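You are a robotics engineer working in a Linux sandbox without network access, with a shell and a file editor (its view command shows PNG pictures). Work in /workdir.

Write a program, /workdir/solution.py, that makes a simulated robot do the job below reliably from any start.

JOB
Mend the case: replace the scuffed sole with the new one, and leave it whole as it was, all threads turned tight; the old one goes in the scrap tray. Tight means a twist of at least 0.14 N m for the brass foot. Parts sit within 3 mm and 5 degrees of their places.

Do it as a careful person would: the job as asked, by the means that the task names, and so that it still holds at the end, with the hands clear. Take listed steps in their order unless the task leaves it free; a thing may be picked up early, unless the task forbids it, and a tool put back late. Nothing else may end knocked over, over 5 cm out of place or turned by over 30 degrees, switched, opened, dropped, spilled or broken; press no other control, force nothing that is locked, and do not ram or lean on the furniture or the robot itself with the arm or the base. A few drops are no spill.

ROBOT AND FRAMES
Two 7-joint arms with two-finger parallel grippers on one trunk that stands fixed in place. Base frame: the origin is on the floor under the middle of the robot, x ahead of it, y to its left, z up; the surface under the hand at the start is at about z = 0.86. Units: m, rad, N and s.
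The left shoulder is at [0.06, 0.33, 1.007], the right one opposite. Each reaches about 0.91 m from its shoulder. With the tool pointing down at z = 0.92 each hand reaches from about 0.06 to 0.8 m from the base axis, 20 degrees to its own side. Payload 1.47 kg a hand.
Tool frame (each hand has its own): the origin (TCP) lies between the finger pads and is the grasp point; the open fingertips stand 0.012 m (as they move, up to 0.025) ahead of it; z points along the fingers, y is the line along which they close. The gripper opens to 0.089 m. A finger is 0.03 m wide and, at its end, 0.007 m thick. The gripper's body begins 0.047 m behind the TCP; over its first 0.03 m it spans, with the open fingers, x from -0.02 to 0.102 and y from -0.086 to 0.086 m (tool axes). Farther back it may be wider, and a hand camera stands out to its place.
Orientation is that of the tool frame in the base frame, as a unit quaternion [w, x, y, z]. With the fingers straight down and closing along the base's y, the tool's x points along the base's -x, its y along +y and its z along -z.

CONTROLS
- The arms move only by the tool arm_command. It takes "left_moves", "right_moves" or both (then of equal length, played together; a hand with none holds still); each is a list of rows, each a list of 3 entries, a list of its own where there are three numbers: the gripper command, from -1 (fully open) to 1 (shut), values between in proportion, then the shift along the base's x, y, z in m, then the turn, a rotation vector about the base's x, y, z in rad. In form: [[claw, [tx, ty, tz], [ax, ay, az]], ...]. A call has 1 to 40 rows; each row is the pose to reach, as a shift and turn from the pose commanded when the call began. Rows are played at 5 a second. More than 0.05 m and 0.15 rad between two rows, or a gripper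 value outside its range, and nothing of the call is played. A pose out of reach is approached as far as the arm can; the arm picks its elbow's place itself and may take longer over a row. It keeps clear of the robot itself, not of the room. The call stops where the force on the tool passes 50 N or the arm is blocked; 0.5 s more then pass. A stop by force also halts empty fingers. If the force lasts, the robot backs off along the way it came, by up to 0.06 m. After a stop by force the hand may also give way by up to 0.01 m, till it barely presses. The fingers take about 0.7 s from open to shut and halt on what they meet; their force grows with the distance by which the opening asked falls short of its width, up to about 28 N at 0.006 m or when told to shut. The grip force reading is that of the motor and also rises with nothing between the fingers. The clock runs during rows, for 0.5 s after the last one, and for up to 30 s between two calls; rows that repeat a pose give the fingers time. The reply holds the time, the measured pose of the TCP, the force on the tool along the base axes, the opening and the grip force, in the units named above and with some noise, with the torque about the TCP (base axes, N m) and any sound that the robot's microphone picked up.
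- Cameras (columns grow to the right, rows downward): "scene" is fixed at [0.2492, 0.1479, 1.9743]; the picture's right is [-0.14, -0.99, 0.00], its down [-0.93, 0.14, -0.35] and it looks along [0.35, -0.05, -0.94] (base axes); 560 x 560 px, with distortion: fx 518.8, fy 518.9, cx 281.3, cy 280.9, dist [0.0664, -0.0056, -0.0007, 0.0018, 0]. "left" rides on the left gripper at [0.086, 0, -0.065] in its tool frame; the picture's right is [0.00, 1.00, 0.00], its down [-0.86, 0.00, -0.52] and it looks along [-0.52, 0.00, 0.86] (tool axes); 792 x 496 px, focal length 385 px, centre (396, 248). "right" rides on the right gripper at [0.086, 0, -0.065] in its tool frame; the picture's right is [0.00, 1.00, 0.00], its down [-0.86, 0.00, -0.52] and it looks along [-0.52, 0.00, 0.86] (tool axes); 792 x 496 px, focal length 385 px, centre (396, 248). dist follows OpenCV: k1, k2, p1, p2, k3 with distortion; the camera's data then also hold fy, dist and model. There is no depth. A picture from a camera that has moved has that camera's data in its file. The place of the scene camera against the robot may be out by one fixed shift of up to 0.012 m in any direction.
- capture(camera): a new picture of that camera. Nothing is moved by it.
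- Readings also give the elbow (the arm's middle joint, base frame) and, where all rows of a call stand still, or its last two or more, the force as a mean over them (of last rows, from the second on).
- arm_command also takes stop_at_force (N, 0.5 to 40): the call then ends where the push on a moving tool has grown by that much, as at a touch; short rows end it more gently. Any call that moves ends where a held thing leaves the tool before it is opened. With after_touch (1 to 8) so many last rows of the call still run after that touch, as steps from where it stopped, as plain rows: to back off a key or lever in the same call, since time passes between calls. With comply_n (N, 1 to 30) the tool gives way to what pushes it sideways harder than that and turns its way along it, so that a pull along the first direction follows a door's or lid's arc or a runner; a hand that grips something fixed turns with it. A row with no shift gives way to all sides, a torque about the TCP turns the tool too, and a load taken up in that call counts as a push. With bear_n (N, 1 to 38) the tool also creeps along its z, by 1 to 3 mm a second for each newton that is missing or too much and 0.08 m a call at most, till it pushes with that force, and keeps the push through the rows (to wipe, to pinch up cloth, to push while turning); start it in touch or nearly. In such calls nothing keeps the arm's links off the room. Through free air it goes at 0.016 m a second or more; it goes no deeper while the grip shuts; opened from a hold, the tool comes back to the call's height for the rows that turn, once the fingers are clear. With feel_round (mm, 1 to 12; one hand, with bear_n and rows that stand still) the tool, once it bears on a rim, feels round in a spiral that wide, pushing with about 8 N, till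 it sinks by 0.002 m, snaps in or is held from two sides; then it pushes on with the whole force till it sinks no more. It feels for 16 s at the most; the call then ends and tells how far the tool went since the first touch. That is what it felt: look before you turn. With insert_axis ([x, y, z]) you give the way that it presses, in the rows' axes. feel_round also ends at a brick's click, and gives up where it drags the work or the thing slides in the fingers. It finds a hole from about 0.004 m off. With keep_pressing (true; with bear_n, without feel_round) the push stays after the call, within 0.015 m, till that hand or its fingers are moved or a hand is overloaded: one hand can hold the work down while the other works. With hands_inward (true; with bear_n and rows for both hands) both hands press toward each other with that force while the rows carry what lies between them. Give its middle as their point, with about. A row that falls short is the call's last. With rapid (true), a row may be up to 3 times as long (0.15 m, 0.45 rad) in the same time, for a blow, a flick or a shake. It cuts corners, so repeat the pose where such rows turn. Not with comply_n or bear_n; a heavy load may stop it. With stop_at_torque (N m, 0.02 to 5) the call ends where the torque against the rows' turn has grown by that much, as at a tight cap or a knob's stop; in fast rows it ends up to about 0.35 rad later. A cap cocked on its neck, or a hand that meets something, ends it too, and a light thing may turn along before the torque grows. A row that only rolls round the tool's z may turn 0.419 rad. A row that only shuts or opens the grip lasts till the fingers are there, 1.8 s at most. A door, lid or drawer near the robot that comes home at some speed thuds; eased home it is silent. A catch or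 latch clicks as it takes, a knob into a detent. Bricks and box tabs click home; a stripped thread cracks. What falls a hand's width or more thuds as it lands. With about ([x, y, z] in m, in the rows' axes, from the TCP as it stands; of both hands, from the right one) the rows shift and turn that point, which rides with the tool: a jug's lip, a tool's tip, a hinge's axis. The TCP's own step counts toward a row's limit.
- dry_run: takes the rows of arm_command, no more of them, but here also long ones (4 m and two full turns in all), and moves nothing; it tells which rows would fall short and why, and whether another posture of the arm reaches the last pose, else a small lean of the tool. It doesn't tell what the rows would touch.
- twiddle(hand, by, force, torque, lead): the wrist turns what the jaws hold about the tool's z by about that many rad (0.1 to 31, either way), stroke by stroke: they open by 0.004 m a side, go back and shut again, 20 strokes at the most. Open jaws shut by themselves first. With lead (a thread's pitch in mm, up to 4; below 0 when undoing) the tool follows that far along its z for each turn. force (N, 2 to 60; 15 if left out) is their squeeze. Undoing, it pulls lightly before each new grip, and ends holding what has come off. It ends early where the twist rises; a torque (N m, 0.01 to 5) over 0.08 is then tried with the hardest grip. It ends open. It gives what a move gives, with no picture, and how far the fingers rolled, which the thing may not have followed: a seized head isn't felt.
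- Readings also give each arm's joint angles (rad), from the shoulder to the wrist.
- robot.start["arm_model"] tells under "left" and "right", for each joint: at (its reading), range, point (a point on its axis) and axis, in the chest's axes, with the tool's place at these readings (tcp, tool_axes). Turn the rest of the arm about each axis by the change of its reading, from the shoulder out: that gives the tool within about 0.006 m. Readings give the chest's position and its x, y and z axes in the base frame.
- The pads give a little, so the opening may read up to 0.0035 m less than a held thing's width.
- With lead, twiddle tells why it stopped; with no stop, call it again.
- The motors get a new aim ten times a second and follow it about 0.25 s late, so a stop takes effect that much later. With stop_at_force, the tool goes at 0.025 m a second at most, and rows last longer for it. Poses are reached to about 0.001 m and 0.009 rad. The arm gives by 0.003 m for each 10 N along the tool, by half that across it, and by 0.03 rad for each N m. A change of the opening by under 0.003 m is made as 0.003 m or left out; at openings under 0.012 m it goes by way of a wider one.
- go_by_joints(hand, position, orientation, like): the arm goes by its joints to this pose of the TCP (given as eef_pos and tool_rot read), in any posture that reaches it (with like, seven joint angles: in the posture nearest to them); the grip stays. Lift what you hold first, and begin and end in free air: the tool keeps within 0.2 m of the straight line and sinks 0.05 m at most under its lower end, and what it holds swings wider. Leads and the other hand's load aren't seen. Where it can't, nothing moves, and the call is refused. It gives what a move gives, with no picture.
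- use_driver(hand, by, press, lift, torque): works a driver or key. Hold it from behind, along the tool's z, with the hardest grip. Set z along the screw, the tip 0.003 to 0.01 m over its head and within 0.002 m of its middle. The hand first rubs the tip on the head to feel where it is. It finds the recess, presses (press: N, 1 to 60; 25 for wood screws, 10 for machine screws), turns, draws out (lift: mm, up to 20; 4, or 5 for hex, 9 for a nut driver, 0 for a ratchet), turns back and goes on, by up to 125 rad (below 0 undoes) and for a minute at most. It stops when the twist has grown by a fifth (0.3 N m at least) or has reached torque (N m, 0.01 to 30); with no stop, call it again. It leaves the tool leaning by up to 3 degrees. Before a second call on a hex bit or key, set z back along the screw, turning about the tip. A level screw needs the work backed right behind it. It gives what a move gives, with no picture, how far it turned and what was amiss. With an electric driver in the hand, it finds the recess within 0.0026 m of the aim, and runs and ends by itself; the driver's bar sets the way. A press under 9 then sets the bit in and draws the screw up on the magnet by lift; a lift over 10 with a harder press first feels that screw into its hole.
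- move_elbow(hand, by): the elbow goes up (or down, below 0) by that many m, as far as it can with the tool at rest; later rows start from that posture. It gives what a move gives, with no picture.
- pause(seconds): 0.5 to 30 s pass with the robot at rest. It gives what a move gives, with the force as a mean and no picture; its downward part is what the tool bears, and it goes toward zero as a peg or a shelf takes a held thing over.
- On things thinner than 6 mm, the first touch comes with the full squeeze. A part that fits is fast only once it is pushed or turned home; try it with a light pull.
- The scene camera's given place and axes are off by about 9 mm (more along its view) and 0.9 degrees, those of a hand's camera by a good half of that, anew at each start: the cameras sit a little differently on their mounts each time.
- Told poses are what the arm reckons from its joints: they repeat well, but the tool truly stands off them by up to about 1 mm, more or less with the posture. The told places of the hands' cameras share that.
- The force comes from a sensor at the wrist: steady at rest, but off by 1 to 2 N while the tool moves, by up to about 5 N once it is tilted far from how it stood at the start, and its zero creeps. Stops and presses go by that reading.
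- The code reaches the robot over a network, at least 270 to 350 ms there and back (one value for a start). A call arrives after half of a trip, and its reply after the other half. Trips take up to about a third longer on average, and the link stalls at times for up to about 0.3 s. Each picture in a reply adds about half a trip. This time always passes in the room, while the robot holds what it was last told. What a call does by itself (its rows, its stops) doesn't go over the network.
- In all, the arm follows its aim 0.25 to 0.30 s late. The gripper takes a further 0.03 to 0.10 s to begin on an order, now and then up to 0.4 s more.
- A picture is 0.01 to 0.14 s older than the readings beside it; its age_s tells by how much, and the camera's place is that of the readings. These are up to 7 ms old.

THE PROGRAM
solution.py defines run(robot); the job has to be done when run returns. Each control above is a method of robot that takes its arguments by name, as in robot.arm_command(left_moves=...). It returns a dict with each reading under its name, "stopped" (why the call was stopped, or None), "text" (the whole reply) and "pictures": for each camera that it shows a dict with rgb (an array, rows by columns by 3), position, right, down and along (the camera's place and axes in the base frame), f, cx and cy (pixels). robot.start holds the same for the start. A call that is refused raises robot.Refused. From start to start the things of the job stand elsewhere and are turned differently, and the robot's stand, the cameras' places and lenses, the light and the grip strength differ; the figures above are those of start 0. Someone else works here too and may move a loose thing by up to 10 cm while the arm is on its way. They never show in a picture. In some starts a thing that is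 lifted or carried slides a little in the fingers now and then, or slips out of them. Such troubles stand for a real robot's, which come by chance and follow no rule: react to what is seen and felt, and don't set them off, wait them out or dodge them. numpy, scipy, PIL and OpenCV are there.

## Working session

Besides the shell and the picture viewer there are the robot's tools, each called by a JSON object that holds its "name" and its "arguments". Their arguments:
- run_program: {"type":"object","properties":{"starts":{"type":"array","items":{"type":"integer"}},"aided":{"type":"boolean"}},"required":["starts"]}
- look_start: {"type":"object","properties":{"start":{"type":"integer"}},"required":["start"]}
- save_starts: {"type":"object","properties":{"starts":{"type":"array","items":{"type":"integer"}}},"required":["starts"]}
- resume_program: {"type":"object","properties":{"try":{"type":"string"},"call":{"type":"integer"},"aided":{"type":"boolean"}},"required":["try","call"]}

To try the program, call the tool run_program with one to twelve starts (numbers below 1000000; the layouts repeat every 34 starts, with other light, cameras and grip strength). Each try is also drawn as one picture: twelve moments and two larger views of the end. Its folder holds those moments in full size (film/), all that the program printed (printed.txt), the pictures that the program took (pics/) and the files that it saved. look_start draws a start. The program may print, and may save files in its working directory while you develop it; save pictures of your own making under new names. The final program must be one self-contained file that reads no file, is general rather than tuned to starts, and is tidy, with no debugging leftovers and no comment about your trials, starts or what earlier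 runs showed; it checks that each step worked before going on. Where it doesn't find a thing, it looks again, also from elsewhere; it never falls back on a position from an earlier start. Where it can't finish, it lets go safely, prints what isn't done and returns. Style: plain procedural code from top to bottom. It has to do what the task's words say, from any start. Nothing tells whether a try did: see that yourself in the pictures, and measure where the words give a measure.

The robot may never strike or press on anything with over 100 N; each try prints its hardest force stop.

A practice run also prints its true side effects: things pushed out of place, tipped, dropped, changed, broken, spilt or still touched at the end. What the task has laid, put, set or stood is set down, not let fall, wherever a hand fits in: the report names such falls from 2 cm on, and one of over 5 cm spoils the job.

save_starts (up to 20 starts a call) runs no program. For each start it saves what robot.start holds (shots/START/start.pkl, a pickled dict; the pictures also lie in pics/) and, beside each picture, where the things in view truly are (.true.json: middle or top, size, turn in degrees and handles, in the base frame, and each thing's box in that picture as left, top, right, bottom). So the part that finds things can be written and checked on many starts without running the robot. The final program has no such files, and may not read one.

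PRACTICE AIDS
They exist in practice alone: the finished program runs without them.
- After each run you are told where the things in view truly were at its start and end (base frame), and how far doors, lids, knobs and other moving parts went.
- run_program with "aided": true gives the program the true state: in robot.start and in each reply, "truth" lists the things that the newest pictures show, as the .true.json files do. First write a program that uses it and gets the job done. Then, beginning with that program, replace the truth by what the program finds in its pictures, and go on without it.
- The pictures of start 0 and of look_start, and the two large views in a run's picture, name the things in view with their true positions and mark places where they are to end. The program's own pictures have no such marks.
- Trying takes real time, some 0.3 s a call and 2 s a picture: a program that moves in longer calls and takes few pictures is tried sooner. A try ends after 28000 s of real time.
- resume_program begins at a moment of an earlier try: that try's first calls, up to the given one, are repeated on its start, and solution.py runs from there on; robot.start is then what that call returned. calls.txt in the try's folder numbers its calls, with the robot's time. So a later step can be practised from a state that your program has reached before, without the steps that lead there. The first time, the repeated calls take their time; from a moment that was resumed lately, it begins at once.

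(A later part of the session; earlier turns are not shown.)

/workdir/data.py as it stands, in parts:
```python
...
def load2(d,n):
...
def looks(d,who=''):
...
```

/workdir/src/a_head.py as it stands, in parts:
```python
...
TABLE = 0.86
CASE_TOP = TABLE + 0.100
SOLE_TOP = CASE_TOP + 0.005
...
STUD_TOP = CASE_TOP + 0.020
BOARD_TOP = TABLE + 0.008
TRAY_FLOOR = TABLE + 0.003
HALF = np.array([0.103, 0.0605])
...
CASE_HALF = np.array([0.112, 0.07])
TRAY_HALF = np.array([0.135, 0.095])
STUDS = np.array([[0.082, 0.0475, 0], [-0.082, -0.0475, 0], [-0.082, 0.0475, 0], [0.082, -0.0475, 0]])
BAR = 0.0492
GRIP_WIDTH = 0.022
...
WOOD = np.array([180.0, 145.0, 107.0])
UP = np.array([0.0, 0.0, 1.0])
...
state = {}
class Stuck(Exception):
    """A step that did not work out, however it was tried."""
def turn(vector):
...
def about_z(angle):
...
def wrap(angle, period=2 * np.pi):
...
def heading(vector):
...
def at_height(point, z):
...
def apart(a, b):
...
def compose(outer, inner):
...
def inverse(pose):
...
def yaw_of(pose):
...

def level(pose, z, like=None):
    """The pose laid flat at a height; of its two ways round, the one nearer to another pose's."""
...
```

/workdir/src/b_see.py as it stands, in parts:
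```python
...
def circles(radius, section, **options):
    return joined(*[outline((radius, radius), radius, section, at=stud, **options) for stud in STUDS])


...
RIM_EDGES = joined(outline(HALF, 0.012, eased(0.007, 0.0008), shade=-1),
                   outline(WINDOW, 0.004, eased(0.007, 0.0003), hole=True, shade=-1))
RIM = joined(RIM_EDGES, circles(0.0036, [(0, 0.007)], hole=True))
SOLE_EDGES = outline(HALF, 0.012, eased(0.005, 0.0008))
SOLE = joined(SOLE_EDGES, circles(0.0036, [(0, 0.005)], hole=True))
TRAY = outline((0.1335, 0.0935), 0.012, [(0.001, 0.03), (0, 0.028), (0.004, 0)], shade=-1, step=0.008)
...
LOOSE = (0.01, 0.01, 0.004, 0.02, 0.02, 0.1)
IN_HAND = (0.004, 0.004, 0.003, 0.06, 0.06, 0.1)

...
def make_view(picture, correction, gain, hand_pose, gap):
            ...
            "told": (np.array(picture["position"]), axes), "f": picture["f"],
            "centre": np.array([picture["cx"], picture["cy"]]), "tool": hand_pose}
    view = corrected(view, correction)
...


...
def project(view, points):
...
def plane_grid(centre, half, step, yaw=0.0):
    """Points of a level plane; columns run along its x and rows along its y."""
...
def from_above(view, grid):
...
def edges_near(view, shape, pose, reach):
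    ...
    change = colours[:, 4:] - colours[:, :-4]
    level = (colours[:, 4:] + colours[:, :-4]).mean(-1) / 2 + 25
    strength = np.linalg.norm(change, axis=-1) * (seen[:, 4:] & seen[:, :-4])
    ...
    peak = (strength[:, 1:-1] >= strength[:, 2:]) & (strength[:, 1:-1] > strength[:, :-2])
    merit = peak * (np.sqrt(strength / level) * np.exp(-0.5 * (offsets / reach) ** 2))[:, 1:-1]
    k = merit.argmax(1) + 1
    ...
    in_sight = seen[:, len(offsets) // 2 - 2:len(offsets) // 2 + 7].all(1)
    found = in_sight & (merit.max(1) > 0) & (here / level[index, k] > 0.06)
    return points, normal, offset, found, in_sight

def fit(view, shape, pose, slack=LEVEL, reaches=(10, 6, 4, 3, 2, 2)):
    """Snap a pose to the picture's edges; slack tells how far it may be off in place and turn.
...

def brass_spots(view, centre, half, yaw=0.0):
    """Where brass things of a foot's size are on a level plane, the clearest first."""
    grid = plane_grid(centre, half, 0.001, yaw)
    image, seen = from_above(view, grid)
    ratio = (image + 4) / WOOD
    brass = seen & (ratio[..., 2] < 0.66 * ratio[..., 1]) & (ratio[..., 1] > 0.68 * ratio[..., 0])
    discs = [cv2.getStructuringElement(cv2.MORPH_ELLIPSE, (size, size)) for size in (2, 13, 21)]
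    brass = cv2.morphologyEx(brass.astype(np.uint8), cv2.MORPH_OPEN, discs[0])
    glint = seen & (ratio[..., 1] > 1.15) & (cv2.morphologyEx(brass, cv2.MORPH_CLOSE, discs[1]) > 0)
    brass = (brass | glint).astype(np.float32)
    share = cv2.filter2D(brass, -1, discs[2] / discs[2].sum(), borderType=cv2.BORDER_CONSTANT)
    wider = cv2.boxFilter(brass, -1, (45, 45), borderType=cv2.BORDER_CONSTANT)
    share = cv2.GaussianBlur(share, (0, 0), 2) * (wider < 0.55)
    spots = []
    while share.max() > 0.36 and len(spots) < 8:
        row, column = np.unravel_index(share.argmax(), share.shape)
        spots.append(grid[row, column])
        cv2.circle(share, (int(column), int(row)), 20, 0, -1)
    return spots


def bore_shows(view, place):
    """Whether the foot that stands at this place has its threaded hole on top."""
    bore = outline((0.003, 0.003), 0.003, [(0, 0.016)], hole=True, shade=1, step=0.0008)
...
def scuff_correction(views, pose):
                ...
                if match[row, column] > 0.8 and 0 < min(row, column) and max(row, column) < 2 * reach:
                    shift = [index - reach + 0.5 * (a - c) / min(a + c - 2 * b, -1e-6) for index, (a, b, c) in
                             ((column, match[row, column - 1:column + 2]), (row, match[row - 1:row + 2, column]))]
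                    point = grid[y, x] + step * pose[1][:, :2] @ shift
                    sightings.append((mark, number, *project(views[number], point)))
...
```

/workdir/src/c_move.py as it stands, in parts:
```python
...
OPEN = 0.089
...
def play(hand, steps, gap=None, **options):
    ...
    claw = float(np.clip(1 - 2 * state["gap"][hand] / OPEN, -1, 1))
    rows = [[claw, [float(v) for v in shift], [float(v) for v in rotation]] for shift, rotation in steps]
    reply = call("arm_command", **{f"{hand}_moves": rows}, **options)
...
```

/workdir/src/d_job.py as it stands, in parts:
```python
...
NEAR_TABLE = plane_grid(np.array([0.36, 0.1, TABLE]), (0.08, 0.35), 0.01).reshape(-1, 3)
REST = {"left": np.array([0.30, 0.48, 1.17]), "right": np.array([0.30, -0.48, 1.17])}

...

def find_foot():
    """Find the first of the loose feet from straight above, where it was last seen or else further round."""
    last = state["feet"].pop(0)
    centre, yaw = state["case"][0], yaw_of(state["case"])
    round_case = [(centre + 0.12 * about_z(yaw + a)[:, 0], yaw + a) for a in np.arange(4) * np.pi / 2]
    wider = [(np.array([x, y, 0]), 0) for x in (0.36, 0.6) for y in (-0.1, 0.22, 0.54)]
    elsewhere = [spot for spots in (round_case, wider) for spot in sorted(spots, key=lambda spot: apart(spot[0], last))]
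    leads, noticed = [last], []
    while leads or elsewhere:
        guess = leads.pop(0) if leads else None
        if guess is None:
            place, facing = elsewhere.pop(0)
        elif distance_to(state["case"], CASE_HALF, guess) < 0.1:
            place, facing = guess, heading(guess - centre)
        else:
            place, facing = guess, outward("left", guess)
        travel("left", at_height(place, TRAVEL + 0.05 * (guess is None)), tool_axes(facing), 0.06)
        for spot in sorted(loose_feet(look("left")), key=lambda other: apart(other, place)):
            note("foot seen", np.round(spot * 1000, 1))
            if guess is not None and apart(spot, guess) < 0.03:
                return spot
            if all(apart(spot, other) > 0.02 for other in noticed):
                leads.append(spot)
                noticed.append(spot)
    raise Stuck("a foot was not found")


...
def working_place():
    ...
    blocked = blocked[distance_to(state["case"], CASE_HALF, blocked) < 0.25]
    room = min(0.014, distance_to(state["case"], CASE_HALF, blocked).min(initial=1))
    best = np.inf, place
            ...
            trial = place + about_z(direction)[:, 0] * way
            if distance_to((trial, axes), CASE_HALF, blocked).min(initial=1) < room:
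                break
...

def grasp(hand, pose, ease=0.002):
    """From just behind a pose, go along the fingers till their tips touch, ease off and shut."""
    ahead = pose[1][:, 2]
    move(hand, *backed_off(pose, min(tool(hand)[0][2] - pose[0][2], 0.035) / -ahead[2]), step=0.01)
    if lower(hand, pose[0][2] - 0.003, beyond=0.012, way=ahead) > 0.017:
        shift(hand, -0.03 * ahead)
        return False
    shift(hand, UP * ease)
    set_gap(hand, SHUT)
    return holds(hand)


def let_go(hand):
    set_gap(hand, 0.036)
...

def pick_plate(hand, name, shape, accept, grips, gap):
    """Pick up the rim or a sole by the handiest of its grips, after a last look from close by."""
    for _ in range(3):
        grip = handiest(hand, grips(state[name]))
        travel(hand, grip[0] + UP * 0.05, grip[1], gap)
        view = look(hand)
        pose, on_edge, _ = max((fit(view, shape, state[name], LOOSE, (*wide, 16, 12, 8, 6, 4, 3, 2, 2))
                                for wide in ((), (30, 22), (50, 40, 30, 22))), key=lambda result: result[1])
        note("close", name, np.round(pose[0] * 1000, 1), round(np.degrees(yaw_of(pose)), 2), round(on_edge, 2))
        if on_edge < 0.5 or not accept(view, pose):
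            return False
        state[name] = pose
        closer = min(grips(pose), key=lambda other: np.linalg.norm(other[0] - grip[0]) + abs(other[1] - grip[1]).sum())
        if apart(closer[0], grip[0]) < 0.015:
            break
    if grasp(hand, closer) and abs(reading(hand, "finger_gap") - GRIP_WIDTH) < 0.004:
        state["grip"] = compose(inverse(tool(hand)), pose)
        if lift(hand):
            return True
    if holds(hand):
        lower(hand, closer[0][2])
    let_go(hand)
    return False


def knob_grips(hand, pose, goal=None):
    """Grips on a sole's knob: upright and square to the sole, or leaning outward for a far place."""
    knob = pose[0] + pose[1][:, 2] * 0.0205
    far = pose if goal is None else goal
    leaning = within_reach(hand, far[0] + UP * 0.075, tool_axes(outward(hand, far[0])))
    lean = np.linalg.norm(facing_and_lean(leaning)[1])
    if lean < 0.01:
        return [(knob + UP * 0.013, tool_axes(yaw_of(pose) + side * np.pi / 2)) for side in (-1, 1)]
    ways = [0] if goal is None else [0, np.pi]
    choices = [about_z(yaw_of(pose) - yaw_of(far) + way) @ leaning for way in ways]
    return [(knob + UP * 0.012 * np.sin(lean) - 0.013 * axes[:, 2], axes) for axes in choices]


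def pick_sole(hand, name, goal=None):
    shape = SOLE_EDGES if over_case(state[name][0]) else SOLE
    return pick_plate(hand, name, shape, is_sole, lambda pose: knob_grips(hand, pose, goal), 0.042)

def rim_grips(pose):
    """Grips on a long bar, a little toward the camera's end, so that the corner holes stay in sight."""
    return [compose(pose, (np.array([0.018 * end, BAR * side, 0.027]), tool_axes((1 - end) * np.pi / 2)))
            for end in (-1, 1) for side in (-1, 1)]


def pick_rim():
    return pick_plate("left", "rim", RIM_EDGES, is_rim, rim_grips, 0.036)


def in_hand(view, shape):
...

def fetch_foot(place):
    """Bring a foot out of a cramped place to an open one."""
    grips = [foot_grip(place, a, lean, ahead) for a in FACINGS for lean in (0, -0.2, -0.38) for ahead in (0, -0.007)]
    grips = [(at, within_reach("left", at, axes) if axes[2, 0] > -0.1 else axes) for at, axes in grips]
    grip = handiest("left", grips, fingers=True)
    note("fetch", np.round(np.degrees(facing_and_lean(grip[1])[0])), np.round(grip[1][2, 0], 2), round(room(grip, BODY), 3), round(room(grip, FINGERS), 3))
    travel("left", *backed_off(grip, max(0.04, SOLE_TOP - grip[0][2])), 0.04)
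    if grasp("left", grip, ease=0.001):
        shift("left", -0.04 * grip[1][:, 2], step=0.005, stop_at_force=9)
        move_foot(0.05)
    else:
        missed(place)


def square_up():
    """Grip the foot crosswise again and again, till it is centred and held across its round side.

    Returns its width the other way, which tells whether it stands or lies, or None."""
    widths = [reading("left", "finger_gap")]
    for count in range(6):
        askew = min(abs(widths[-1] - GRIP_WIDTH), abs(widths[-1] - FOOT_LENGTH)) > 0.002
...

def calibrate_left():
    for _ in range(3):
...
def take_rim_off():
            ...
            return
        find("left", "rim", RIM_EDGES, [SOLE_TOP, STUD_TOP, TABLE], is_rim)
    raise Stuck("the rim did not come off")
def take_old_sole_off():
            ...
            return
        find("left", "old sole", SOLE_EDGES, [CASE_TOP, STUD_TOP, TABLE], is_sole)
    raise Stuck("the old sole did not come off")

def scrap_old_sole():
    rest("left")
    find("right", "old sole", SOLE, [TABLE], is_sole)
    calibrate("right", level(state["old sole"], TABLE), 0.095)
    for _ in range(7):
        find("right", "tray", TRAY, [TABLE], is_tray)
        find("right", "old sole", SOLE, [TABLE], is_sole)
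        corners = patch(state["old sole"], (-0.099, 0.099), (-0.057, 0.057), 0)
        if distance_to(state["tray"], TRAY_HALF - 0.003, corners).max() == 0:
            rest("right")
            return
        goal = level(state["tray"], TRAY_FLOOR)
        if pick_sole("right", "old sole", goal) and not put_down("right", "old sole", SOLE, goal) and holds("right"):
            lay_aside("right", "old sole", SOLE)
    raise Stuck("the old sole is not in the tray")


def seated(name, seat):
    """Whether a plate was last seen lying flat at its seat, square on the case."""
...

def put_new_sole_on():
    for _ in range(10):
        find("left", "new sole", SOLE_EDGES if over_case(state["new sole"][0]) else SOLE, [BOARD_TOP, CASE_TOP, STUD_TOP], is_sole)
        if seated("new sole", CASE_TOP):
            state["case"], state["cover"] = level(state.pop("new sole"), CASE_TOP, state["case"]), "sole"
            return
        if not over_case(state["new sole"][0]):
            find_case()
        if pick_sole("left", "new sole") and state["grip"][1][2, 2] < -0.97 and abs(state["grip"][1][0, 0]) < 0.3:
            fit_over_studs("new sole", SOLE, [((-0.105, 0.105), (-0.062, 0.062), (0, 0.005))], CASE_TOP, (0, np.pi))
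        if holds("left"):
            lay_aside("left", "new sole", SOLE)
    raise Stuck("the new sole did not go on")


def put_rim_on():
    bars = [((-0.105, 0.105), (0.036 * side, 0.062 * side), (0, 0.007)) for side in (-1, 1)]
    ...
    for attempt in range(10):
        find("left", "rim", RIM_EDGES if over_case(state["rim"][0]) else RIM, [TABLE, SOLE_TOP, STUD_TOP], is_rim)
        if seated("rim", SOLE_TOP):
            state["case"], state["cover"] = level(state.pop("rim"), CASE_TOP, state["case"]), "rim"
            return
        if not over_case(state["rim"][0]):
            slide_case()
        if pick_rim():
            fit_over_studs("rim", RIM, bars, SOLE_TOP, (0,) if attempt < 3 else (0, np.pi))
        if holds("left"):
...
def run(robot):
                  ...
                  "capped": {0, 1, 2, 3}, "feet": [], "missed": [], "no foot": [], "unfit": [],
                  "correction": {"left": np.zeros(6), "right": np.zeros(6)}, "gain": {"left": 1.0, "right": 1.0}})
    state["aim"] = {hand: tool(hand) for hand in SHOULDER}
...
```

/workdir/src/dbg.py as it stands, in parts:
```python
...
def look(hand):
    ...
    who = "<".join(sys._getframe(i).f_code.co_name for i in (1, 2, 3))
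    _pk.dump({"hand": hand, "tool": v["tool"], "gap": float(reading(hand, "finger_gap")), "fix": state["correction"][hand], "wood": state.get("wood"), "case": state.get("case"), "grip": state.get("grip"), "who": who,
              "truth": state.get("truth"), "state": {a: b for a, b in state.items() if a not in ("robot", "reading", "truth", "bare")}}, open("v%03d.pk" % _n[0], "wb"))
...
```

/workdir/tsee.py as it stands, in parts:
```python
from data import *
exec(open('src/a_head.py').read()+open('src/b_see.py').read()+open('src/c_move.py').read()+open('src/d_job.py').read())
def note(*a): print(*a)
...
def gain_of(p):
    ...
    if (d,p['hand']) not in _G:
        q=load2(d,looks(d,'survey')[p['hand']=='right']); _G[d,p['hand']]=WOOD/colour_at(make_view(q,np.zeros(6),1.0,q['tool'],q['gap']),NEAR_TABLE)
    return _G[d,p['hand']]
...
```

```bash
cd /workdir && rm -rf src_013 && cp -r src src_013 && cat > sub.py <<'E'
import re
def sub(f,a,b,c=1):
    f='src/'+f if not f.startswith('/') and '_' in f and f[1]=='_' else f
    s=open(f).read(); assert s.count(a)>=1,(f,a); assert c==0 or s.count(a)==c,(f,a,s.count(a)); open(f,'w').write(s.replace(a,b))
def func(f,name,new):
    f='src/'+f; s=open(f).read(); m=re.search(r'^def %s\(.*?(?=^\S|\Z)'%name,s,re.S|re.M); assert m,name
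    tail=m.group(0)[len(m.group(0).rstrip('\n')):]
    open(f,'w').write(s[:m.start()]+(new.strip('\n')+tail if new else '')+s[m.end():])
E
python - <<'E'
from sub import *
# ---- seeing
func('b_see.py','guesses','''
def guesses(view, shape, centre, reach, tilt, step, count=4):
    """The likeliest poses of a shape with this tilt round a point, by the directions of the picture's edges."""
    top = shape["cut"][:, 0]
    middle = centre + UP * top[0, 2]
    turns = [about_z(yaw) @ turn(tilt) for yaw in np.radians(np.arange(0, 360 if any(tilt) else 180, 3))]
    rays = centre - view["eye"] + np.array([[top, top + 1e-4 * np.cross(UP, shape["out"])] @ axes.T for axes in turns])
    outlines = (view["eye"] + rays * (middle - view["eye"])[2] / rays[..., 2:] - middle)[..., :2]
    size = int(abs(outlines).max() / step) + 2
    span = reach + size * step
    grid = plane_grid(middle, (span, span), step)
    image, seen = from_above(view, grid)
    image = cv2.GaussianBlur(np.log(image + 12), (0, 0), 0.8)
    image = image - 0.6 * image.mean(-1, keepdims=True)
    slope = cv2.Sobel(image, -1, 1, 0, scale=0.125) + 1j * cv2.Sobel(image, -1, 0, 1, scale=0.125)
    field = (slope ** 2).sum(-1) * cv2.erode(seen.astype(np.uint8), np.ones((7, 7)))
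    field = field / (abs(field) + 0.025 ** 2)
    field = cv2.GaussianBlur(np.dstack([field.real, field.imag]).astype(np.float32), (0, 0), 1.0)
    scores = []
    for points, onward in outlines:
        cells = np.round(points / step).astype(int) + size
        angles = 2 * heading((onward - points).T) + np.pi
        pattern = np.zeros((2 * size + 1, 2 * size + 1, 2), np.float32)
        np.add.at(pattern, (cells[:, 1], cells[:, 0]), np.c_[np.cos(angles), np.sin(angles)])
        scores.append(cv2.matchTemplate(field, pattern, cv2.TM_CCORR))
    best, which = np.max(scores, 0), np.argmax(scores, 0)
    poses = []
    for _ in range(count):
        row, column = np.unravel_index(best.argmax(), best.shape)
        poses.append((at_height(grid[row + size, column + size], centre[2]), turns[which[row, column]]))
        cv2.circle(best, (int(column), int(row)), 4, -1e9, -1)
    return poses
''')
func('b_see.py','locate','''
def locate(view, shape, centre, reach, accept=None, tilt=(0, 0, 0)):
    """The pose of a shape that lies near a point with about this tilt, and its score; or (None, 0)."""
    best = None, 0
    slack, wide = (ASKEW, (22, 18)) if any(tilt) else (LOOSE, ())
    for guess in guesses(view, shape, centre, reach, tilt, 0.003 if reach > 0.2 or any(tilt) else 0.002):
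        pose, on_edge, in_sight = fit(view, shape, guess, slack, (*wide, 14, 10, 8, 6, 4, 3, 2, 2))
        if on_edge > 0.55 and in_sight > 0.45 and on_edge * in_sight > best[1] and (not accept or accept(view, pose)):
            best = pose, on_edge * in_sight
    return best
''')
sub('b_see.py','IN_HAND = (','ASKEW = (0.01, 0.01, 0.015, 0.1, 0.1, 0.1)\nIN_HAND = (')
sub('b_see.py','level = (colours[:, 4:]','brightness = (colours[:, 4:]')
sub('b_see.py','strength / level)','strength / brightness)')
sub('b_see.py','here / level[index, k]','here / brightness[index, k]')
sub('b_see.py','at=stud, **options) for stud in STUDS','at=at, **options) for at in STUDS')
sub('b_see.py','                    shift = [index - reach + 0.5 * (a - c) / min(a + c - 2 * b, -1e-6) for index, (a, b, c) in\n                             ((','                    moved = [index - reach + 0.5 * (a - c) / min(a + c - 2 * b, -1e-6) for index, (a, b, c) in\n                             ((')
sub('b_see.py','[:, :2] @ shift','[:, :2] @ moved')
sub('b_see.py','"tool": hand_pose}','"tool": hand_pose, "white": 255 * gain}')
func('b_see.py','brass_spots','''
def brass_spots(view, centre, half, yaw=0.0):
    """Where brass things of a foot's size are on a level plane, the clearest first."""
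    grid = plane_grid(centre, half, 0.001, yaw)
    image, seen = from_above(view, grid)
    ratio = (image + 4) / WOOD
    brass = seen & (ratio[..., 2] < 0.66 * ratio[..., 1]) & (ratio[..., 1] > 0.68 * ratio[..., 0])
    discs = [cv2.getStructuringElement(cv2.MORPH_ELLIPSE, (size, size)) for size in (2, 17, 21)]
    brass = cv2.morphologyEx(brass.astype(np.uint8), cv2.MORPH_OPEN, discs[0])
    # Where brass mirrors a lamp it loses its colour.
    glint = (ratio[..., 1] > 1.05) & (cv2.morphologyEx(brass, cv2.MORPH_CLOSE, discs[1]) > 0)
    glint |= ((image / view["white"])[..., :2] > [0.93, 0.8]).all(-1) & (ratio[..., 1] > 1.25) & (cv2.dilate(brass, discs[2]) > 0)
    brass = (brass | glint & seen).astype(np.float32)
    share = cv2.filter2D(brass, -1, discs[2] / discs[2].sum(), borderType=cv2.BORDER_CONSTANT)
    wider = cv2.boxFilter(brass, -1, (45, 45), borderType=cv2.BORDER_CONSTANT)
    share = cv2.GaussianBlur(share, (0, 0), 2) * (wider < 0.55)
    spots = []
    while share.max() > 0.36 and len(spots) < 8:
        row, column = np.unravel_index(share.argmax(), share.shape)
        spots.append(grid[row, column])
        cv2.circle(share, (int(column), int(row)), 20, 0, -1)
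    return spots
''')
sub('c_move.py','[[claw, [float(v) for v in shift], [float(v) for v in rotation]] for shift, rotation in steps]','[[claw, [float(v) for v in offset], [float(v) for v in rotation]] for offset, rotation in steps]')
sub('d_job.py','    room = min(0.014,','    margin = min(0.014,')
sub('d_job.py','.min(initial=1) < room:','.min(initial=1) < margin:')
sub('d_job.py','"gain": {"left": 1.0, "right": 1.0}','"gain": {"left": np.ones(3), "right": np.ones(3)}')
sub('tsee.py',"np.zeros(6),1.0,","np.zeros(6),np.ones(3),")

func('d_job.py','find_foot','''
def find_foot():
    """Find the first of the loose feet from straight above, where it was last seen or else further round."""
    def two_views(spot):
        near_case = distance_to(state["case"], CASE_HALF, spot) < 0.1
        facing = heading(spot - centre) if near_case else outward("left", spot)
        return [(at_height(spot, TRAVEL), facing + angle) for angle in (0, 1.3)]

    last = state["feet"].pop(0)
    centre, yaw = at_height(state["case"][0], TRAVEL + 0.05), yaw_of(state["case"])
    round_case = [(centre + 0.12 * about_z(yaw + a)[:, 0], yaw + a) for a in np.arange(4) * np.pi / 2]
    wider = [(np.array([x, y, centre[2]]), 0) for x in (0.36, 0.6) for y in (-0.1, 0.22, 0.54)]
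    lookouts = two_views(last) + [at for ats in (round_case, wider) for at in sorted(ats, key=lambda at: apart(at[0], last))]
    noticed = []
    while lookouts:
        place, facing = lookouts.pop(0)
        travel("left", place, tool_axes(facing), 0.06)
        spots = sorted(loose_feet(look("left")), key=lambda spot: apart(spot, place))
        note("foot seen", *[np.round(spot * 1000, 1) for spot in spots])
        if spots and apart(spots[0], place) < 0.03:
            return spots[0]
        spots = [spot for spot in spots if all(apart(spot, other) > 0.02 for other in noticed)]
        noticed += spots
        lookouts = [at for spot in spots for at in two_views(spot)] + lookouts
    raise Stuck("a foot was not found")
''')
func('d_job.py','missed','''
def failed_grips(place):
    return [facing for spot, facing in state["missed"] if apart(spot, place) < 0.008]


def missed(place):
    """Let go after a grip that failed; a place where that goes on happening holds no foot."""
    let_go("left")
    state["feet"].insert(0, place)
    state["missed"].append((place, yaw_of(tool("left"))))
    if len(failed_grips(place)) >= 4:
        state["no foot"].append(place)
''')
func('d_job.py','fetch_foot','''
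def fetch_foot(place):
    """Bring a foot out of a cramped place to an open one."""
    facings = [a for a in FACINGS if all(abs(wrap(a - b, np.pi)) > 0.2 for b in failed_grips(place))]
    grips = [foot_grip(place, a, lean, ahead) for a in facings for lean in (0, -0.2, -0.38) for ahead in (0, -0.007)]
    grips = [(at, within_reach("left", at, axes) if axes[2, 0] > -0.1 else axes) for at, axes in grips]
    grip = handiest("left", grips, fingers=True)
    note("fetch", np.round(np.degrees(facing_and_lean(grip[1])[0])), np.round(grip[1][2, 0], 2), round(room(grip, BODY), 3), round(room(grip, FINGERS), 3))
    travel("left", *backed_off(grip, max(0.04, SOLE_TOP - grip[0][2])), 0.04)
    out = UP if over_case(place) else -grip[1][:, 2]
    if not grasp("left", grip, ease=0.001):
        missed(place)
    elif shift("left", 0.04 * out, step=0.004, stop_at_force=4.5)["stopped"] and holds("left"):
        move("left", grip[0], grip[1], step=0.005, stop_at_force=4.5)
        missed(place)
    else:
        move_foot(0.05)
    if distance_to(state["case"], CASE_HALF, place) < 0.06:
        find_case()
''')
E
cat > t7.py <<'E'
from tsee import *
import sys,time
import tsee
from multiprocessing import Pool
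def job(d):
  out=[];ok=0
  tsee.note=lambda *a:None
  for n in looks(d):
    p=load2(d,n)
    if p['hand']!='left' or 'calib' in p['who'] or p.get('case') is None or not any(w in p['who'] for w in('find<','find_foot','look<pick_foot')): continue
    v=V(p); TT=[x for x in p['truth'] if x['name']=='brass foot']; T=[np.array(x['centre']) for x in TT]
    state.clear(); state.update(case=p['case'],feet=[],capped=set()); state['no foot']=[]
    L=loose_feet(v)
    hits=[min([apart(s,c) for c in T] or [1]) for s in L]; ok+=sum(h<.012 for h in hits)
    vv=hiding(v,[box(state["case"], (-0.114, 0.114), (-0.072, 0.072), (-0.1, 0.012))])
    def sees(c):
        u=project(v,c+np.array([[.011,0,0],[-.011,0,0],[0,.011,0],[0,-.011,0]])).astype(int); m=(v if c[2]>.95 else vv)['clear']
        return all(5<a<786 and 5<b<490 and m[b,a] for a,b in u) and apart(c,v['tool'][0])<0.2
    miss=[(*np.round(c*1000).astype(int).tolist(),x.get('tilt')) for c,x in zip(T,TT) if sees(c) and min([apart(s,c) for s in L] or [1])>0.012]
    K=p['state']['feet']+[stud(k,0) for k in p['state']['capped']]
    false=[tuple(np.round(s*1000).astype(int).tolist()) for s,h in zip(L,hits) if h>0.025 and min([apart(s,f) for f in K] or [1])>0.025]
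    if miss or false: out.append(' '.join(map(str,(d[-2:],n,p['who'][5:16],'miss',*miss,'false',*false))))
  return out+['%s ok %d'%(d,ok)]
for o in Pool(2).map(job,sys.argv[1:]): print('; '.join(o[-7:]))
E
python t7.py runs/012_* runs/013_start{7,13,14,16,17,18,19,20,21} | cut -c1-420
```

```text
runs/012_start0 ok 62
runs/012_start1 ok 63
10 269 find<find_c miss false (309, -65, 860); runs/012_start10 ok 65
runs/012_start11 ok 26
12 11 find<find_c miss false (503, -19, 860) (463, 246, 860); 12 13 find<find_c miss (579, 216, 980, 0) (604, 54, 980, 0) false; 12 25 find<find_c miss (516, 239, 980, 0) (541, 76, 980, 0) false; 12 27 find<find_c miss (516, 239, 980, 0) (541, 76, 980, 0) false; runs/012_start12 ok 21
runs/012_start15 ok 76
runs/012_start2 ok 97
22 341 pick_foot<g miss (240, 490, 868, 0) false; runs/012_start22 ok 56
runs/012_start3 ok 78
runs/012_start5 ok 63
runs/012_start6 ok 74
t8 350 find<put_ri miss (306, 525, 868, 0) false; t8 412 find<find_c miss false (385, 277, 860); t8 414 find_foot<p miss false (383, 277, 860) (310, 521, 860); t8 416 find_foot<p miss false (384, 276, 860) (312, 518, 860); runs/012_start8 ok 71
t7 396 find_foot<p miss false (536, 324, 860); t7 398 find_foot<p miss false (535, 322, 860); t7 400 find_foot<p miss false (536, 324, 860); t7 402 find_foot<p miss false (536, 324, 860); t7 408 find_foot<p miss false (537, 324, 860); t7 412 find_foot<p miss false (536, 323, 860); runs/013_start7 ok 64
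runs/013_start13 ok 76
14 255 find_foot<p miss false (354, 60, 860); 14 258 pick_foot<g miss false (354, 59, 860); runs/013_start14 ok 85
16 154 find_foot<p miss false (394, 296, 860); 16 157 pick_foot<g miss false (395, 296, 860); runs/013_start16 ok 57
runs/013_start17 ok 16
18 200 find_foot<p miss false (496, 226, 860) (687, 373, 860); 18 202 find_foot<p miss false (497, 224, 860); 18 437 find_foot<p miss false (688, 372, 860); 18 439 find_foot<p miss false (691, 371, 860); 18 482 find_foot<p miss false (690, 384, 860); runs/013_start18 ok 99
19 443 find_foot<p miss false (494, 172, 860); 19 445 find_foot<p miss false (494, 171, 860); runs/013_start19 ok 77
runs/013_start20 ok 41
21 11 find<find_c miss (583, 16, 980, 0) false; 21 13 find<find_c miss (583, 16, 980, 0) false; 21 27 find<find_c miss (514, 47, 980, 0) false; runs/013_start21 ok 88
```

```bash
cd /workdir && python crop.py 012_start10,269,309,-65 012_start12,11,503,-19 012_start12,13,579,216,977 012_start12,13,604,54,977 012_start8,350,306,525 012_start8,414,383,277 012_start8,414,310,521 013_start14,255,354,60 013_start16,154,394,296 013_start18,200,687,373 013_start18,482,690,384 013_start21,11,583,16,977 > /dev/null; python -c "
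import cv2; a=cv2.imread('pics/a.png'); cv2.imwrite('pics/a.png',cv2.resize(a,None,fx=1.2,fy=1.2))"
```

```text
(no output)
```

View /workdir/pics/a.png

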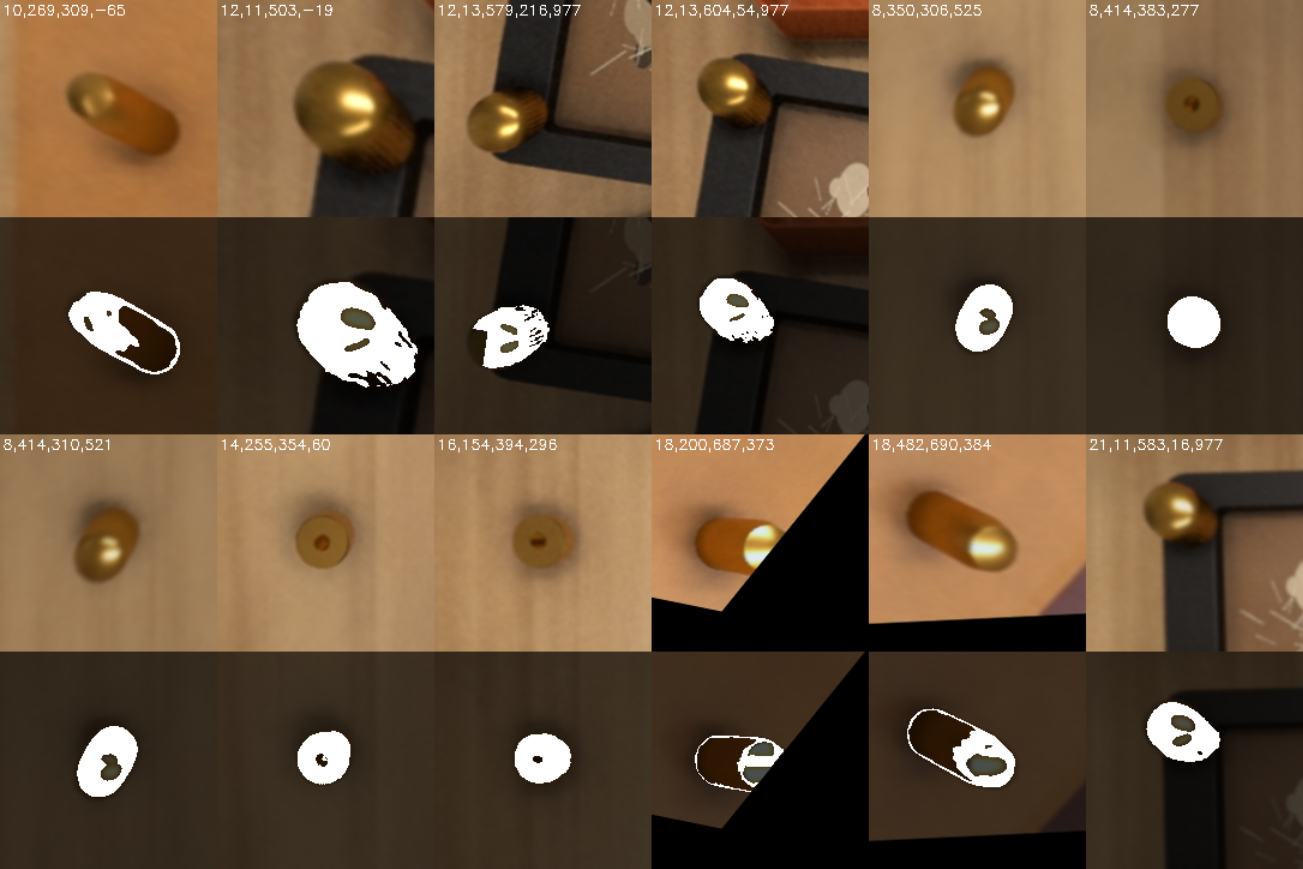

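```bash
cd /workdir && for k in "find case" "find old" "find new" "find rim" "find tray" "close rim" "close old" "close new" "in hand" "case under"; do echo -n "$k: "; cat runs/012_*/log.txt runs/013_*/log.txt | grep "^     $k" | awk '{print $NF}' | sort -n | awk '{a[NR]=$1} END{print NR, a[1],a[2],a[3],a[int(NR*.1)+1],a[int(NR*.5)],a[NR]}'; done
```

```text
find case: 241 0.84 0.87 0.87 0.91 0.93 0.99
find old: 27 0.61 0.84 0.93 0.93 0.98 1.0
find new: 22 0.77 0.85 0.86 0.86 0.93 1.0
find rim: 23 0.84 0.91 0.92 0.92 0.97 0.98
find tray: 29 0.43 0.64 0.66 0.66 0.71 0.97
close rim: 24 0.8 0.83 0.84 0.84 0.96 0.99
close old: 28 0.31 0.35 0.36 0.36 0.89 1.0
close new: 12 0.83 0.87 0.88 0.87 0.92 0.99
in hand: 108 0.77 0.78 0.78 0.85 0.91 1.0
case under: 23 0.28 0.29 0.29 0.29 0.39 0.44
```

```bash
cd /workdir && python - <<'E'
from sub import *
sub('a_head.py','def level(pose','''def tilt_of(pose):
    return np.arccos(min(pose[1][2, 2], 1))


def level(pose''')
func('d_job.py','find','''
def find(hand, name, shape, heights, accept, tilts=()):
    """Look closely at a thing, where it was last seen or else further round; returns the picture."""
    last = state[name]
    rests = [(z, (0, 0, 0)) for z in heights]
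    for tilt in tilts:
        rise = abs(turn(tilt)[2, :2]) @ HALF
        rests += [(TABLE + rise, tilt)] + [(CASE_TOP + rise, tilt)] * bool(rise < 0.03)
    elsewhere = [(0, 0), (0.12, 0), (-0.12, 0), (0, 0.15), (0, -0.15)]
    guess = at_height(last[0], heights[0]), last[1]
    for _ in range(12):
        if guess is not None:
            place = guess[0] + UP * 0.125
        elif elsewhere:
            place = at_height(last[0], heights[0]) + [*elsewhere.pop(0), 0.24]
        else:
            break
        steep = guess is not None and tilt_of(guess) > 0.5
        facing = heading(guess[1][:, 2]) if steep else facing_out(hand, place, yaw_of(guess or last) + np.pi / 2)
        travel(hand, at_height(place, max(place[2], TRAVEL)), tool_axes(facing), OPEN)
        view = look(hand)
        pose, score = None, 0
        for z, tilt in rests:
            if score < 0.75:
                found = locate(view, shape, at_height(place, z), 0.13 if guess or any(tilt) else 0.25, accept, tilt)
                pose, score = max((pose, score), found, key=lambda result: result[1])
        note("find", name, pose and (np.round(pose[0] * 1000, 1), round(np.degrees(yaw_of(pose)), 2), round(np.degrees(tilt_of(pose)))), round(score, 2))
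        if pose and guess and apart(pose[0], guess[0]) < 0.03 and abs(wrap(yaw_of(pose) - yaw_of(guess), np.pi)) < 0.3:
            state[name] = pose[0], pose[1] @ about_z(np.pi * (pose[1][:, 0] @ last[1][:, 0] < 0))
            return view
        guess = pose
    raise Stuck(f"the {name} was not found")


def find_plate(hand, name, heights):
    """Find the rim or a sole, level or askew, without taking the other sole or the case for it."""
    edges, shape, looks_right = (RIM_EDGES, RIM, is_rim) if name == "rim" else (SOLE_EDGES, SOLE, is_sole)
    twin = state.get({"old sole": "new sole", "new sole": "old sole"}.get(name))

    def accept(view, pose):
        in_case = distance_to(state["case"], CASE_HALF - 0.02, pose[0]) == 0 and pose[0][2] < CASE_TOP - 0.008
        return not in_case and (twin is None or apart(pose[0], twin[0]) > 0.03) and looks_right(view, pose)

    find(hand, name, edges if over_case(state[name][0]) else shape, heights, accept, TILTS)
''')
sub('d_job.py','REST = {','''TILTS = ([(x, 0, 0) for x in (0.2, 0.42, 0.68, 0.95, 1.2)] + [(0, y, 0) for y in (0.15, 0.3, 0.45, 0.6)]
         + [(x, x * share, 0) for x in (0.2, 0.45) for share in (-0.6, 0.6)])
REST = {''')
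func('d_job.py','grasp','''
def grasp(hand, pose, ease=0.002):
    """From just behind a pose, go along the fingers till their tips touch, ease off and shut."""
    ahead = pose[1][:, 2]
    move(hand, *backed_off(pose, min(tool(hand)[0][2] - pose[0][2], 0.035) / -ahead[2]), step=0.01)
    short = lower(hand, pose[0][2] - 0.003, beyond=0.012, way=ahead)
    if short > 0.017:
        shift(hand, -0.03 * ahead)
        return False
    shift(hand, UP * ease if short > -0.01 else short * ahead)
    set_gap(hand, SHUT)
    return holds(hand)
''')
func('d_job.py','pick_plate','''
def pick_plate(hand, name, shape, accept, grips, gap):
    """Pick up the rim or a sole by the handiest of its grips, after a last look from close by."""
    for _ in range(3):
        grip = handiest(hand, grips(state[name]))
        travel(hand, grip[0] + UP * 0.05, grip[1], gap)
        view = look(hand)
        slack = ASKEW if tilt_of(state[name]) > 0.1 else LOOSE
        pose, on_edge, _ = max((fit(view, shape, state[name], slack, (*wide, 16, 12, 8, 6, 4, 3, 2, 2))
                                for wide in ((), (30, 22), (50, 40, 30, 22))), key=lambda result: result[1])
        note("close", name, np.round(pose[0] * 1000, 1), round(np.degrees(yaw_of(pose)), 2), round(np.degrees(tilt_of(pose))), round(on_edge, 2))
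        if on_edge < 0.5 or not accept(view, pose):
            return False
        state[name] = pose
        closer = min(grips(pose), key=lambda other: np.linalg.norm(other[0] - grip[0]) + abs(other[1] - grip[1]).sum())
        if apart(closer[0], grip[0]) < 0.015:
            break
    if grasp(hand, closer) and reading(hand, "finger_gap") < GRIP_WIDTH + 0.004:
        state["grip"] = compose(inverse(tool(hand)), pose)
        if lift(hand):
            place, axes = tool(hand)
            return tilt_of(pose) < 0.1 or carry_plate(hand, name, at_height(place, TRAVEL + 0.1), axes)
    if holds(hand):
        lower(hand, closer[0][2])
    let_go(hand)
    return False


def square_axes(pose, across):
    """The most upright hands that close along one of a plate's axes; over a steep plate, only that facing downhill."""
    y = pose[1][:, across]
    z = (y * y[2] - UP) / np.sqrt(1 - y[2] ** 2)
    choices = [np.c_[side * np.cross(y, z), side * y, z] for side in (-1, 1)]
    return [axes for axes in choices if axes[:, 0] @ pose[1][:, 2] > -0.3]


def tips_at(pose, point, axes):
    """The hand's pose with these axes whose fingertips reach down to a point of a plate."""
    cosine = min(-axes[:, 2] @ pose[1][:, 2], 1)
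    height = 0.01 * cosine + 0.015 * np.sqrt(1 - cosine ** 2)
    return pose[0] + pose[1] @ (point + UP * height) - 0.014 * axes[:, 2], axes
''')
func('d_job.py','knob_grips','''
def knob_grips(hand, pose, goal=None):
    """Grips on a sole's knob: square to the sole, or leaning outward for a far place."""
    far = pose if goal is None else goal
    leaning = within_reach(hand, far[0] + UP * 0.075, tool_axes(outward(hand, far[0])))
    if np.linalg.norm(facing_and_lean(leaning)[1]) < 0.01 or tilt_of(pose) > 0.45:
        choices = square_axes(pose, int(abs(pose[1][2, 0]) > max(0.15, abs(pose[1][2, 1]))))
    else:
        choices = [about_z(yaw_of(pose) - yaw_of(far) + way) @ leaning for way in ([0] if goal is None else [0, np.pi])]
    return [tips_at(pose, UP * 0.0095, axes) for axes in choices]
''')
func('d_job.py','rim_grips','''
def rim_grips(pose):
    """Grips on a long bar, a little toward the camera's end, so that the corner holes stay in sight.

    A rim that stands steeply on a long bar is taken by a short one."""
    if abs(pose[1][2, 1]) > max(0.33, abs(pose[1][2, 0])):
        return [tips_at(pose, [0.0955 * side, 0, 0.003], axes) for axes in square_axes(pose, 0) for side in (-1, 1)]
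    return [tips_at(pose, [0.018 * np.sign(axes[:, 0] @ pose[1][:, 0]), BAR * side, 0.003], axes)
            for axes in square_axes(pose, 1) for side in (-1, 1)]
''')
sub('d_job.py','find("left", "rim", RIM_EDGES, [SOLE_TOP, STUD_TOP, TABLE], is_rim)','find_plate("left", "rim", [SOLE_TOP, STUD_TOP, TABLE])')
sub('d_job.py','find("left", "old sole", SOLE_EDGES, [CASE_TOP, STUD_TOP, TABLE], is_sole)','find_plate("left", "old sole", [CASE_TOP, STUD_TOP, TABLE])')
func('d_job.py','scrap_old_sole','''
def scrap_old_sole():
    rest("left")
    find_plate("right", "old sole", [TABLE])
    calibrate("right", level(state["old sole"], TABLE), 0.095)
    placed = False
    for _ in range(9):
        find("right", "tray", TRAY, [TABLE], is_tray)
        find_plate("right", "old sole", [TABLE])
        corners = patch(state["old sole"], (-0.099, 0.099), (-0.057, 0.057), 0)
        if placed and distance_to(state["tray"], TRAY_HALF - 0.003, corners).max() == 0:
            return rest("right")
        goal = level(state["tray"], TRAY_FLOOR) if lies_flat("old sole") else None
        placed = pick_sole("right", "old sole", goal) and goal and put_down("right", "old sole", SOLE, goal)
        if holds("right"):
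            lay_aside("right", "old sole", SOLE)
    raise Stuck("the old sole is not in the tray")
''')
sub('d_job.py','def seated(name','''def lies_flat(name):
    """Whether a plate was last seen lying flat at the table's level."""
    return not over_case(state[name][0]) and tilt_of(state[name]) < 0.1


def seated(name''')
func('d_job.py','put_new_sole_on','''
def put_new_sole_on():
    for _ in range(10):
        find_plate("left", "new sole", [BOARD_TOP, CASE_TOP, STUD_TOP])
        if seated("new sole", CASE_TOP):
            state["case"], state["cover"] = level(state.pop("new sole"), CASE_TOP, state["case"]), "sole"
            return
        flat = lies_flat("new sole")
        if flat:
            find_case()
        if pick_sole("left", "new sole") and flat and state["grip"][1][2, 2] < -0.97 and abs(state["grip"][1][0, 0]) < 0.3:
            fit_over_studs("new sole", SOLE, [((-0.105, 0.105), (-0.062, 0.062), (0, 0.005))], CASE_TOP, (0, np.pi))
        if holds("left"):
            lay_aside("left", "new sole", SOLE)
    raise Stuck("the new sole did not go on")
''')
sub('d_job.py','''        find("left", "rim", RIM_EDGES if over_case(state["rim"][0]) else RIM, [TABLE, SOLE_TOP, STUD_TOP], is_rim)
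''','''        find_plate("left", "rim", [TABLE, SOLE_TOP, STUD_TOP])
''')
sub('d_job.py','''        if not over_case(state["rim"][0]):
            slide_case()
        if pick_rim():
''','''        flat = lies_flat("rim")
        if flat:
            slide_case()
        if pick_rim() and flat:
''')
func('d_job.py','calibrate_left','''
def get_ready():
    """Find the parts, bring the case within reach, and learn how the left camera sits."""
    survey()
    find_case()
    state["home"] = state["case"][0]
    for _ in range(3):
        slide_case()
        if calibrate("left", state["case"], 0.06):
            return
    raise Stuck("the hand camera's views of the case do not agree")
''')
func('d_job.py','run','''
def give_up():
    """Set down whatever is held, and clear the hands."""
    for hand in SHOULDER:
        with suppress(Stuck, state["robot"].Refused):
            if holds(hand):
                lower(hand, TABLE + FOOT_GRIP)
                let_go(hand)
            rest(hand)


def run(robot):
    state.clear()
    state.update({"robot": robot, "reading": robot.start, "cover": "rim", "capped": {0, 1, 2, 3},
                  "feet": [], "missed": [], "no foot": [], "unfit": []})
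    state["aim"] = {hand: tool(hand) for hand in SHOULDER}
    state["gap"] = {hand: OPEN for hand in SHOULDER}
    state["gain"] = {hand: np.ones(3) for hand in SHOULDER}
    state["correction"] = {hand: np.zeros(6) for hand in SHOULDER}
    to_do = ["take the feet off", "take the rim off", "take the old sole off", "put the old sole in the tray",
             "put the new sole on", "put the rim on", "screw the feet tight", "put the case back in its place"]
    try:
        get_ready()
        for number in range(4):
            take_foot_off(number)
        to_do.pop(0)
        take_rim_off()
        to_do.pop(0)
        take_old_sole_off()
        to_do.pop(0)
        scrap_old_sole()
        to_do.pop(0)
        put_new_sole_on()
        to_do.pop(0)
        put_rim_on()
        to_do.pop(0)
        for number in range(4):
            screw_foot_on(number)
        to_do.pop(0)
        slide_case(state["home"])
        rest("left")
        print("Done: the new sole is on, the feet are tight, and the old sole is in the tray.")
    except (Stuck, robot.Refused) as trouble:
        print(f"Stopped: {trouble}. Not done: {', '.join(to_do)}.")
        give_up()
''')
E
cat > src/x4.py <<'E'


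_rng = []
_done = set()
_carry = carry_plate
def carry_plate(hand, name, place, axes):
    import sys
    if not _rng: _rng.append(np.random.default_rng(int(state["home"][0] * 1e6)))
    rng = _rng[0]
    stage = next(f for f in (sys._getframe(i).f_code.co_name for i in range(1, 6)) if f in ("take_rim_off", "take_old_sole_off", "scrap_old_sole", "put_new_sole_on", "put_rim_on"))
    if stage in _done or sys._getframe(1).f_code.co_name == "pick_plate" or not holds(hand):
        return _carry(hand, name, place, axes)
    _done.add(stage)
    here, here_axes = tool(hand)
    fly(hand, at_height(here, max(TRAVEL, here[2])), here_axes)
    s = rng.uniform(0.1, 0.75) if "off" in stage else rng.uniform(0.35, 1.0)
    goal = at_height(here + s * (place - here), TRAVEL)
    f0, l0 = facing_and_lean(here_axes); f1, l1 = facing_and_lean(axes)
    ax = tool_axes(f0 + s * wrap(f1 - f0), l0 + s * (l1 - l0))
    way = (goal - tool(hand)[0]); n = np.linalg.norm(way); step = way / n * min(0.035, n / 2)
    fly(hand, goal - 2 * step, ax)
    call("arm_command", **{hand + "_moves": [[1.0, [float(v) for v in step * .5], [0, 0, 0]], [0.4, [float(v) for v in step * 1.4], [0, 0, 0]], [0.4, [float(v) for v in step * 2.3], [0, 0, 0]]]})
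    state["gap"][hand] = 0.036; state["aim"][hand] = tool(hand)
    state[name] = compose(tool(hand), state["grip"])
    call("pause", seconds=1.0)
    r = state["robot"].capture(camera="scene")
    t = [x for x in r["truth"] if "centre" in x and x["name"] == {"rim": "guard rim", "old sole": "scuffed sole"}.get(name, name)]
    txt = "%s %s" % (stage.split("_")[1][0] + stage[-1], [(int(x["centre"][2] * 1000), x.get("tilt")) for x in t])
    note("DROP", stage, round(s, 2), np.round(state[name][0] * 1000), t)
    print(txt, end="; ")
    return False


def screw_foot_on(number):
    raise Stuck("test over")
E
sed -i 's/"\/000_" not in f/XX/; s/if '"'"'\/000_'"'"' not in f)/if '"'"'\/000_'"'"' not in f and '"'"'scene'"'"' not in f)/' data.py; grep -n "000_" data.py | cut -c1-50,150-330; sed -i 's/"wood": state.get("wood"), //' src/dbg.py; sh build.sh && python lint.py; sh build.sh src/x4.py; python - <<'E'
# offline check that the level search is unchanged
from tsee import *
import time
for d,who,shape,z,acc in (('runs/012_start0','put_rim_on',RIM,TABLE,is_rim),('runs/012_start2','put_new',SOLE,BOARD_TOP,is_sole)):
    n=looks(d,'find<'+who)[0]; p=load2(d,n); v=V(p); t=time.time()
    pose,s=locate(v,shape,at_height(p['tool'][0],z),0.13,acc); print(np.round(pose[0],4),s,time.time()-t)
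    for tilt in TILTS[::3]:
        t=time.time(); pose,s=locate(v,shape,at_height(p['tool'][0],z+abs(turn(tilt)[2,:2])@HALF),0.13,acc,tilt); print(tilt,pose and (np.round(pose[0],4),round(np.degrees(tilt_of(pose)))),round(s,2),round(time.time()-t,2))
E
```

```text
27:    m=pickle.load(open('%s/v%03d.pk'%(d,n),'rb'r f in glob.glob(d+'/pics/*.png') if '/000_' not in f and 'scene' not in f)[k][:-4]
shadows x in plane_grid
shadows y in plane_grid
shadows x in stud_near
shadows y in stud_near
shadows x in patch
shadows y in patch
shadows x in is_loose_sole
shadows y in is_loose_sole
shadows share in brass_spots
shadows x in bore_shows
shadows y in bore_shows
shadows x in scuff_correction
shadows y in scuff_correction
shadows share in play
shadows share in roll
shadows x in find_foot
shadows y in find_foot
shadows y in square_axes
shadows x in fit_over_studs
shadows y in fit_over_studs
unused local t in call
shadows x in call
shadows x in _wrap
[0.2802 0.1886 0.8602] 0.98 0.29827165603637695
(0.2, 0, 0) (array([0.2802, 0.1887, 0.8603]), 0) 0.98 0.38
(0.95, 0, 0) (array([0.2087, 0.1165, 0.9129]), 52) 0.57 0.41
(0, 0.3, 0) (array([0.2802, 0.1885, 0.8603]), 0) 0.98 0.41
(0.2, -0.12, 0) (array([0.2802, 0.1887, 0.8603]), 0) 0.98 0.39
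(0.45, 0.27, 0) (array([0.2803, 0.1885, 0.8604]), 0) 0.98 0.44
[0.5328 0.3784 0.8666] 0.9954128440366973 0.2605116367340088
(0.2, 0, 0) (array([0.5328, 0.3784, 0.8667]), 0) 1.0 0.33
(0.95, 0, 0) None 0 0.37
(0, 0.3, 0) (array([0.5328, 0.3784, 0.8667]), 0) 1.0 0.36
(0.2, -0.12, 0) (array([0.5328, 0.3784, 0.8667]), 0) 1.0 0.34
(0.45, 0.27, 0) None 0 0.4
```

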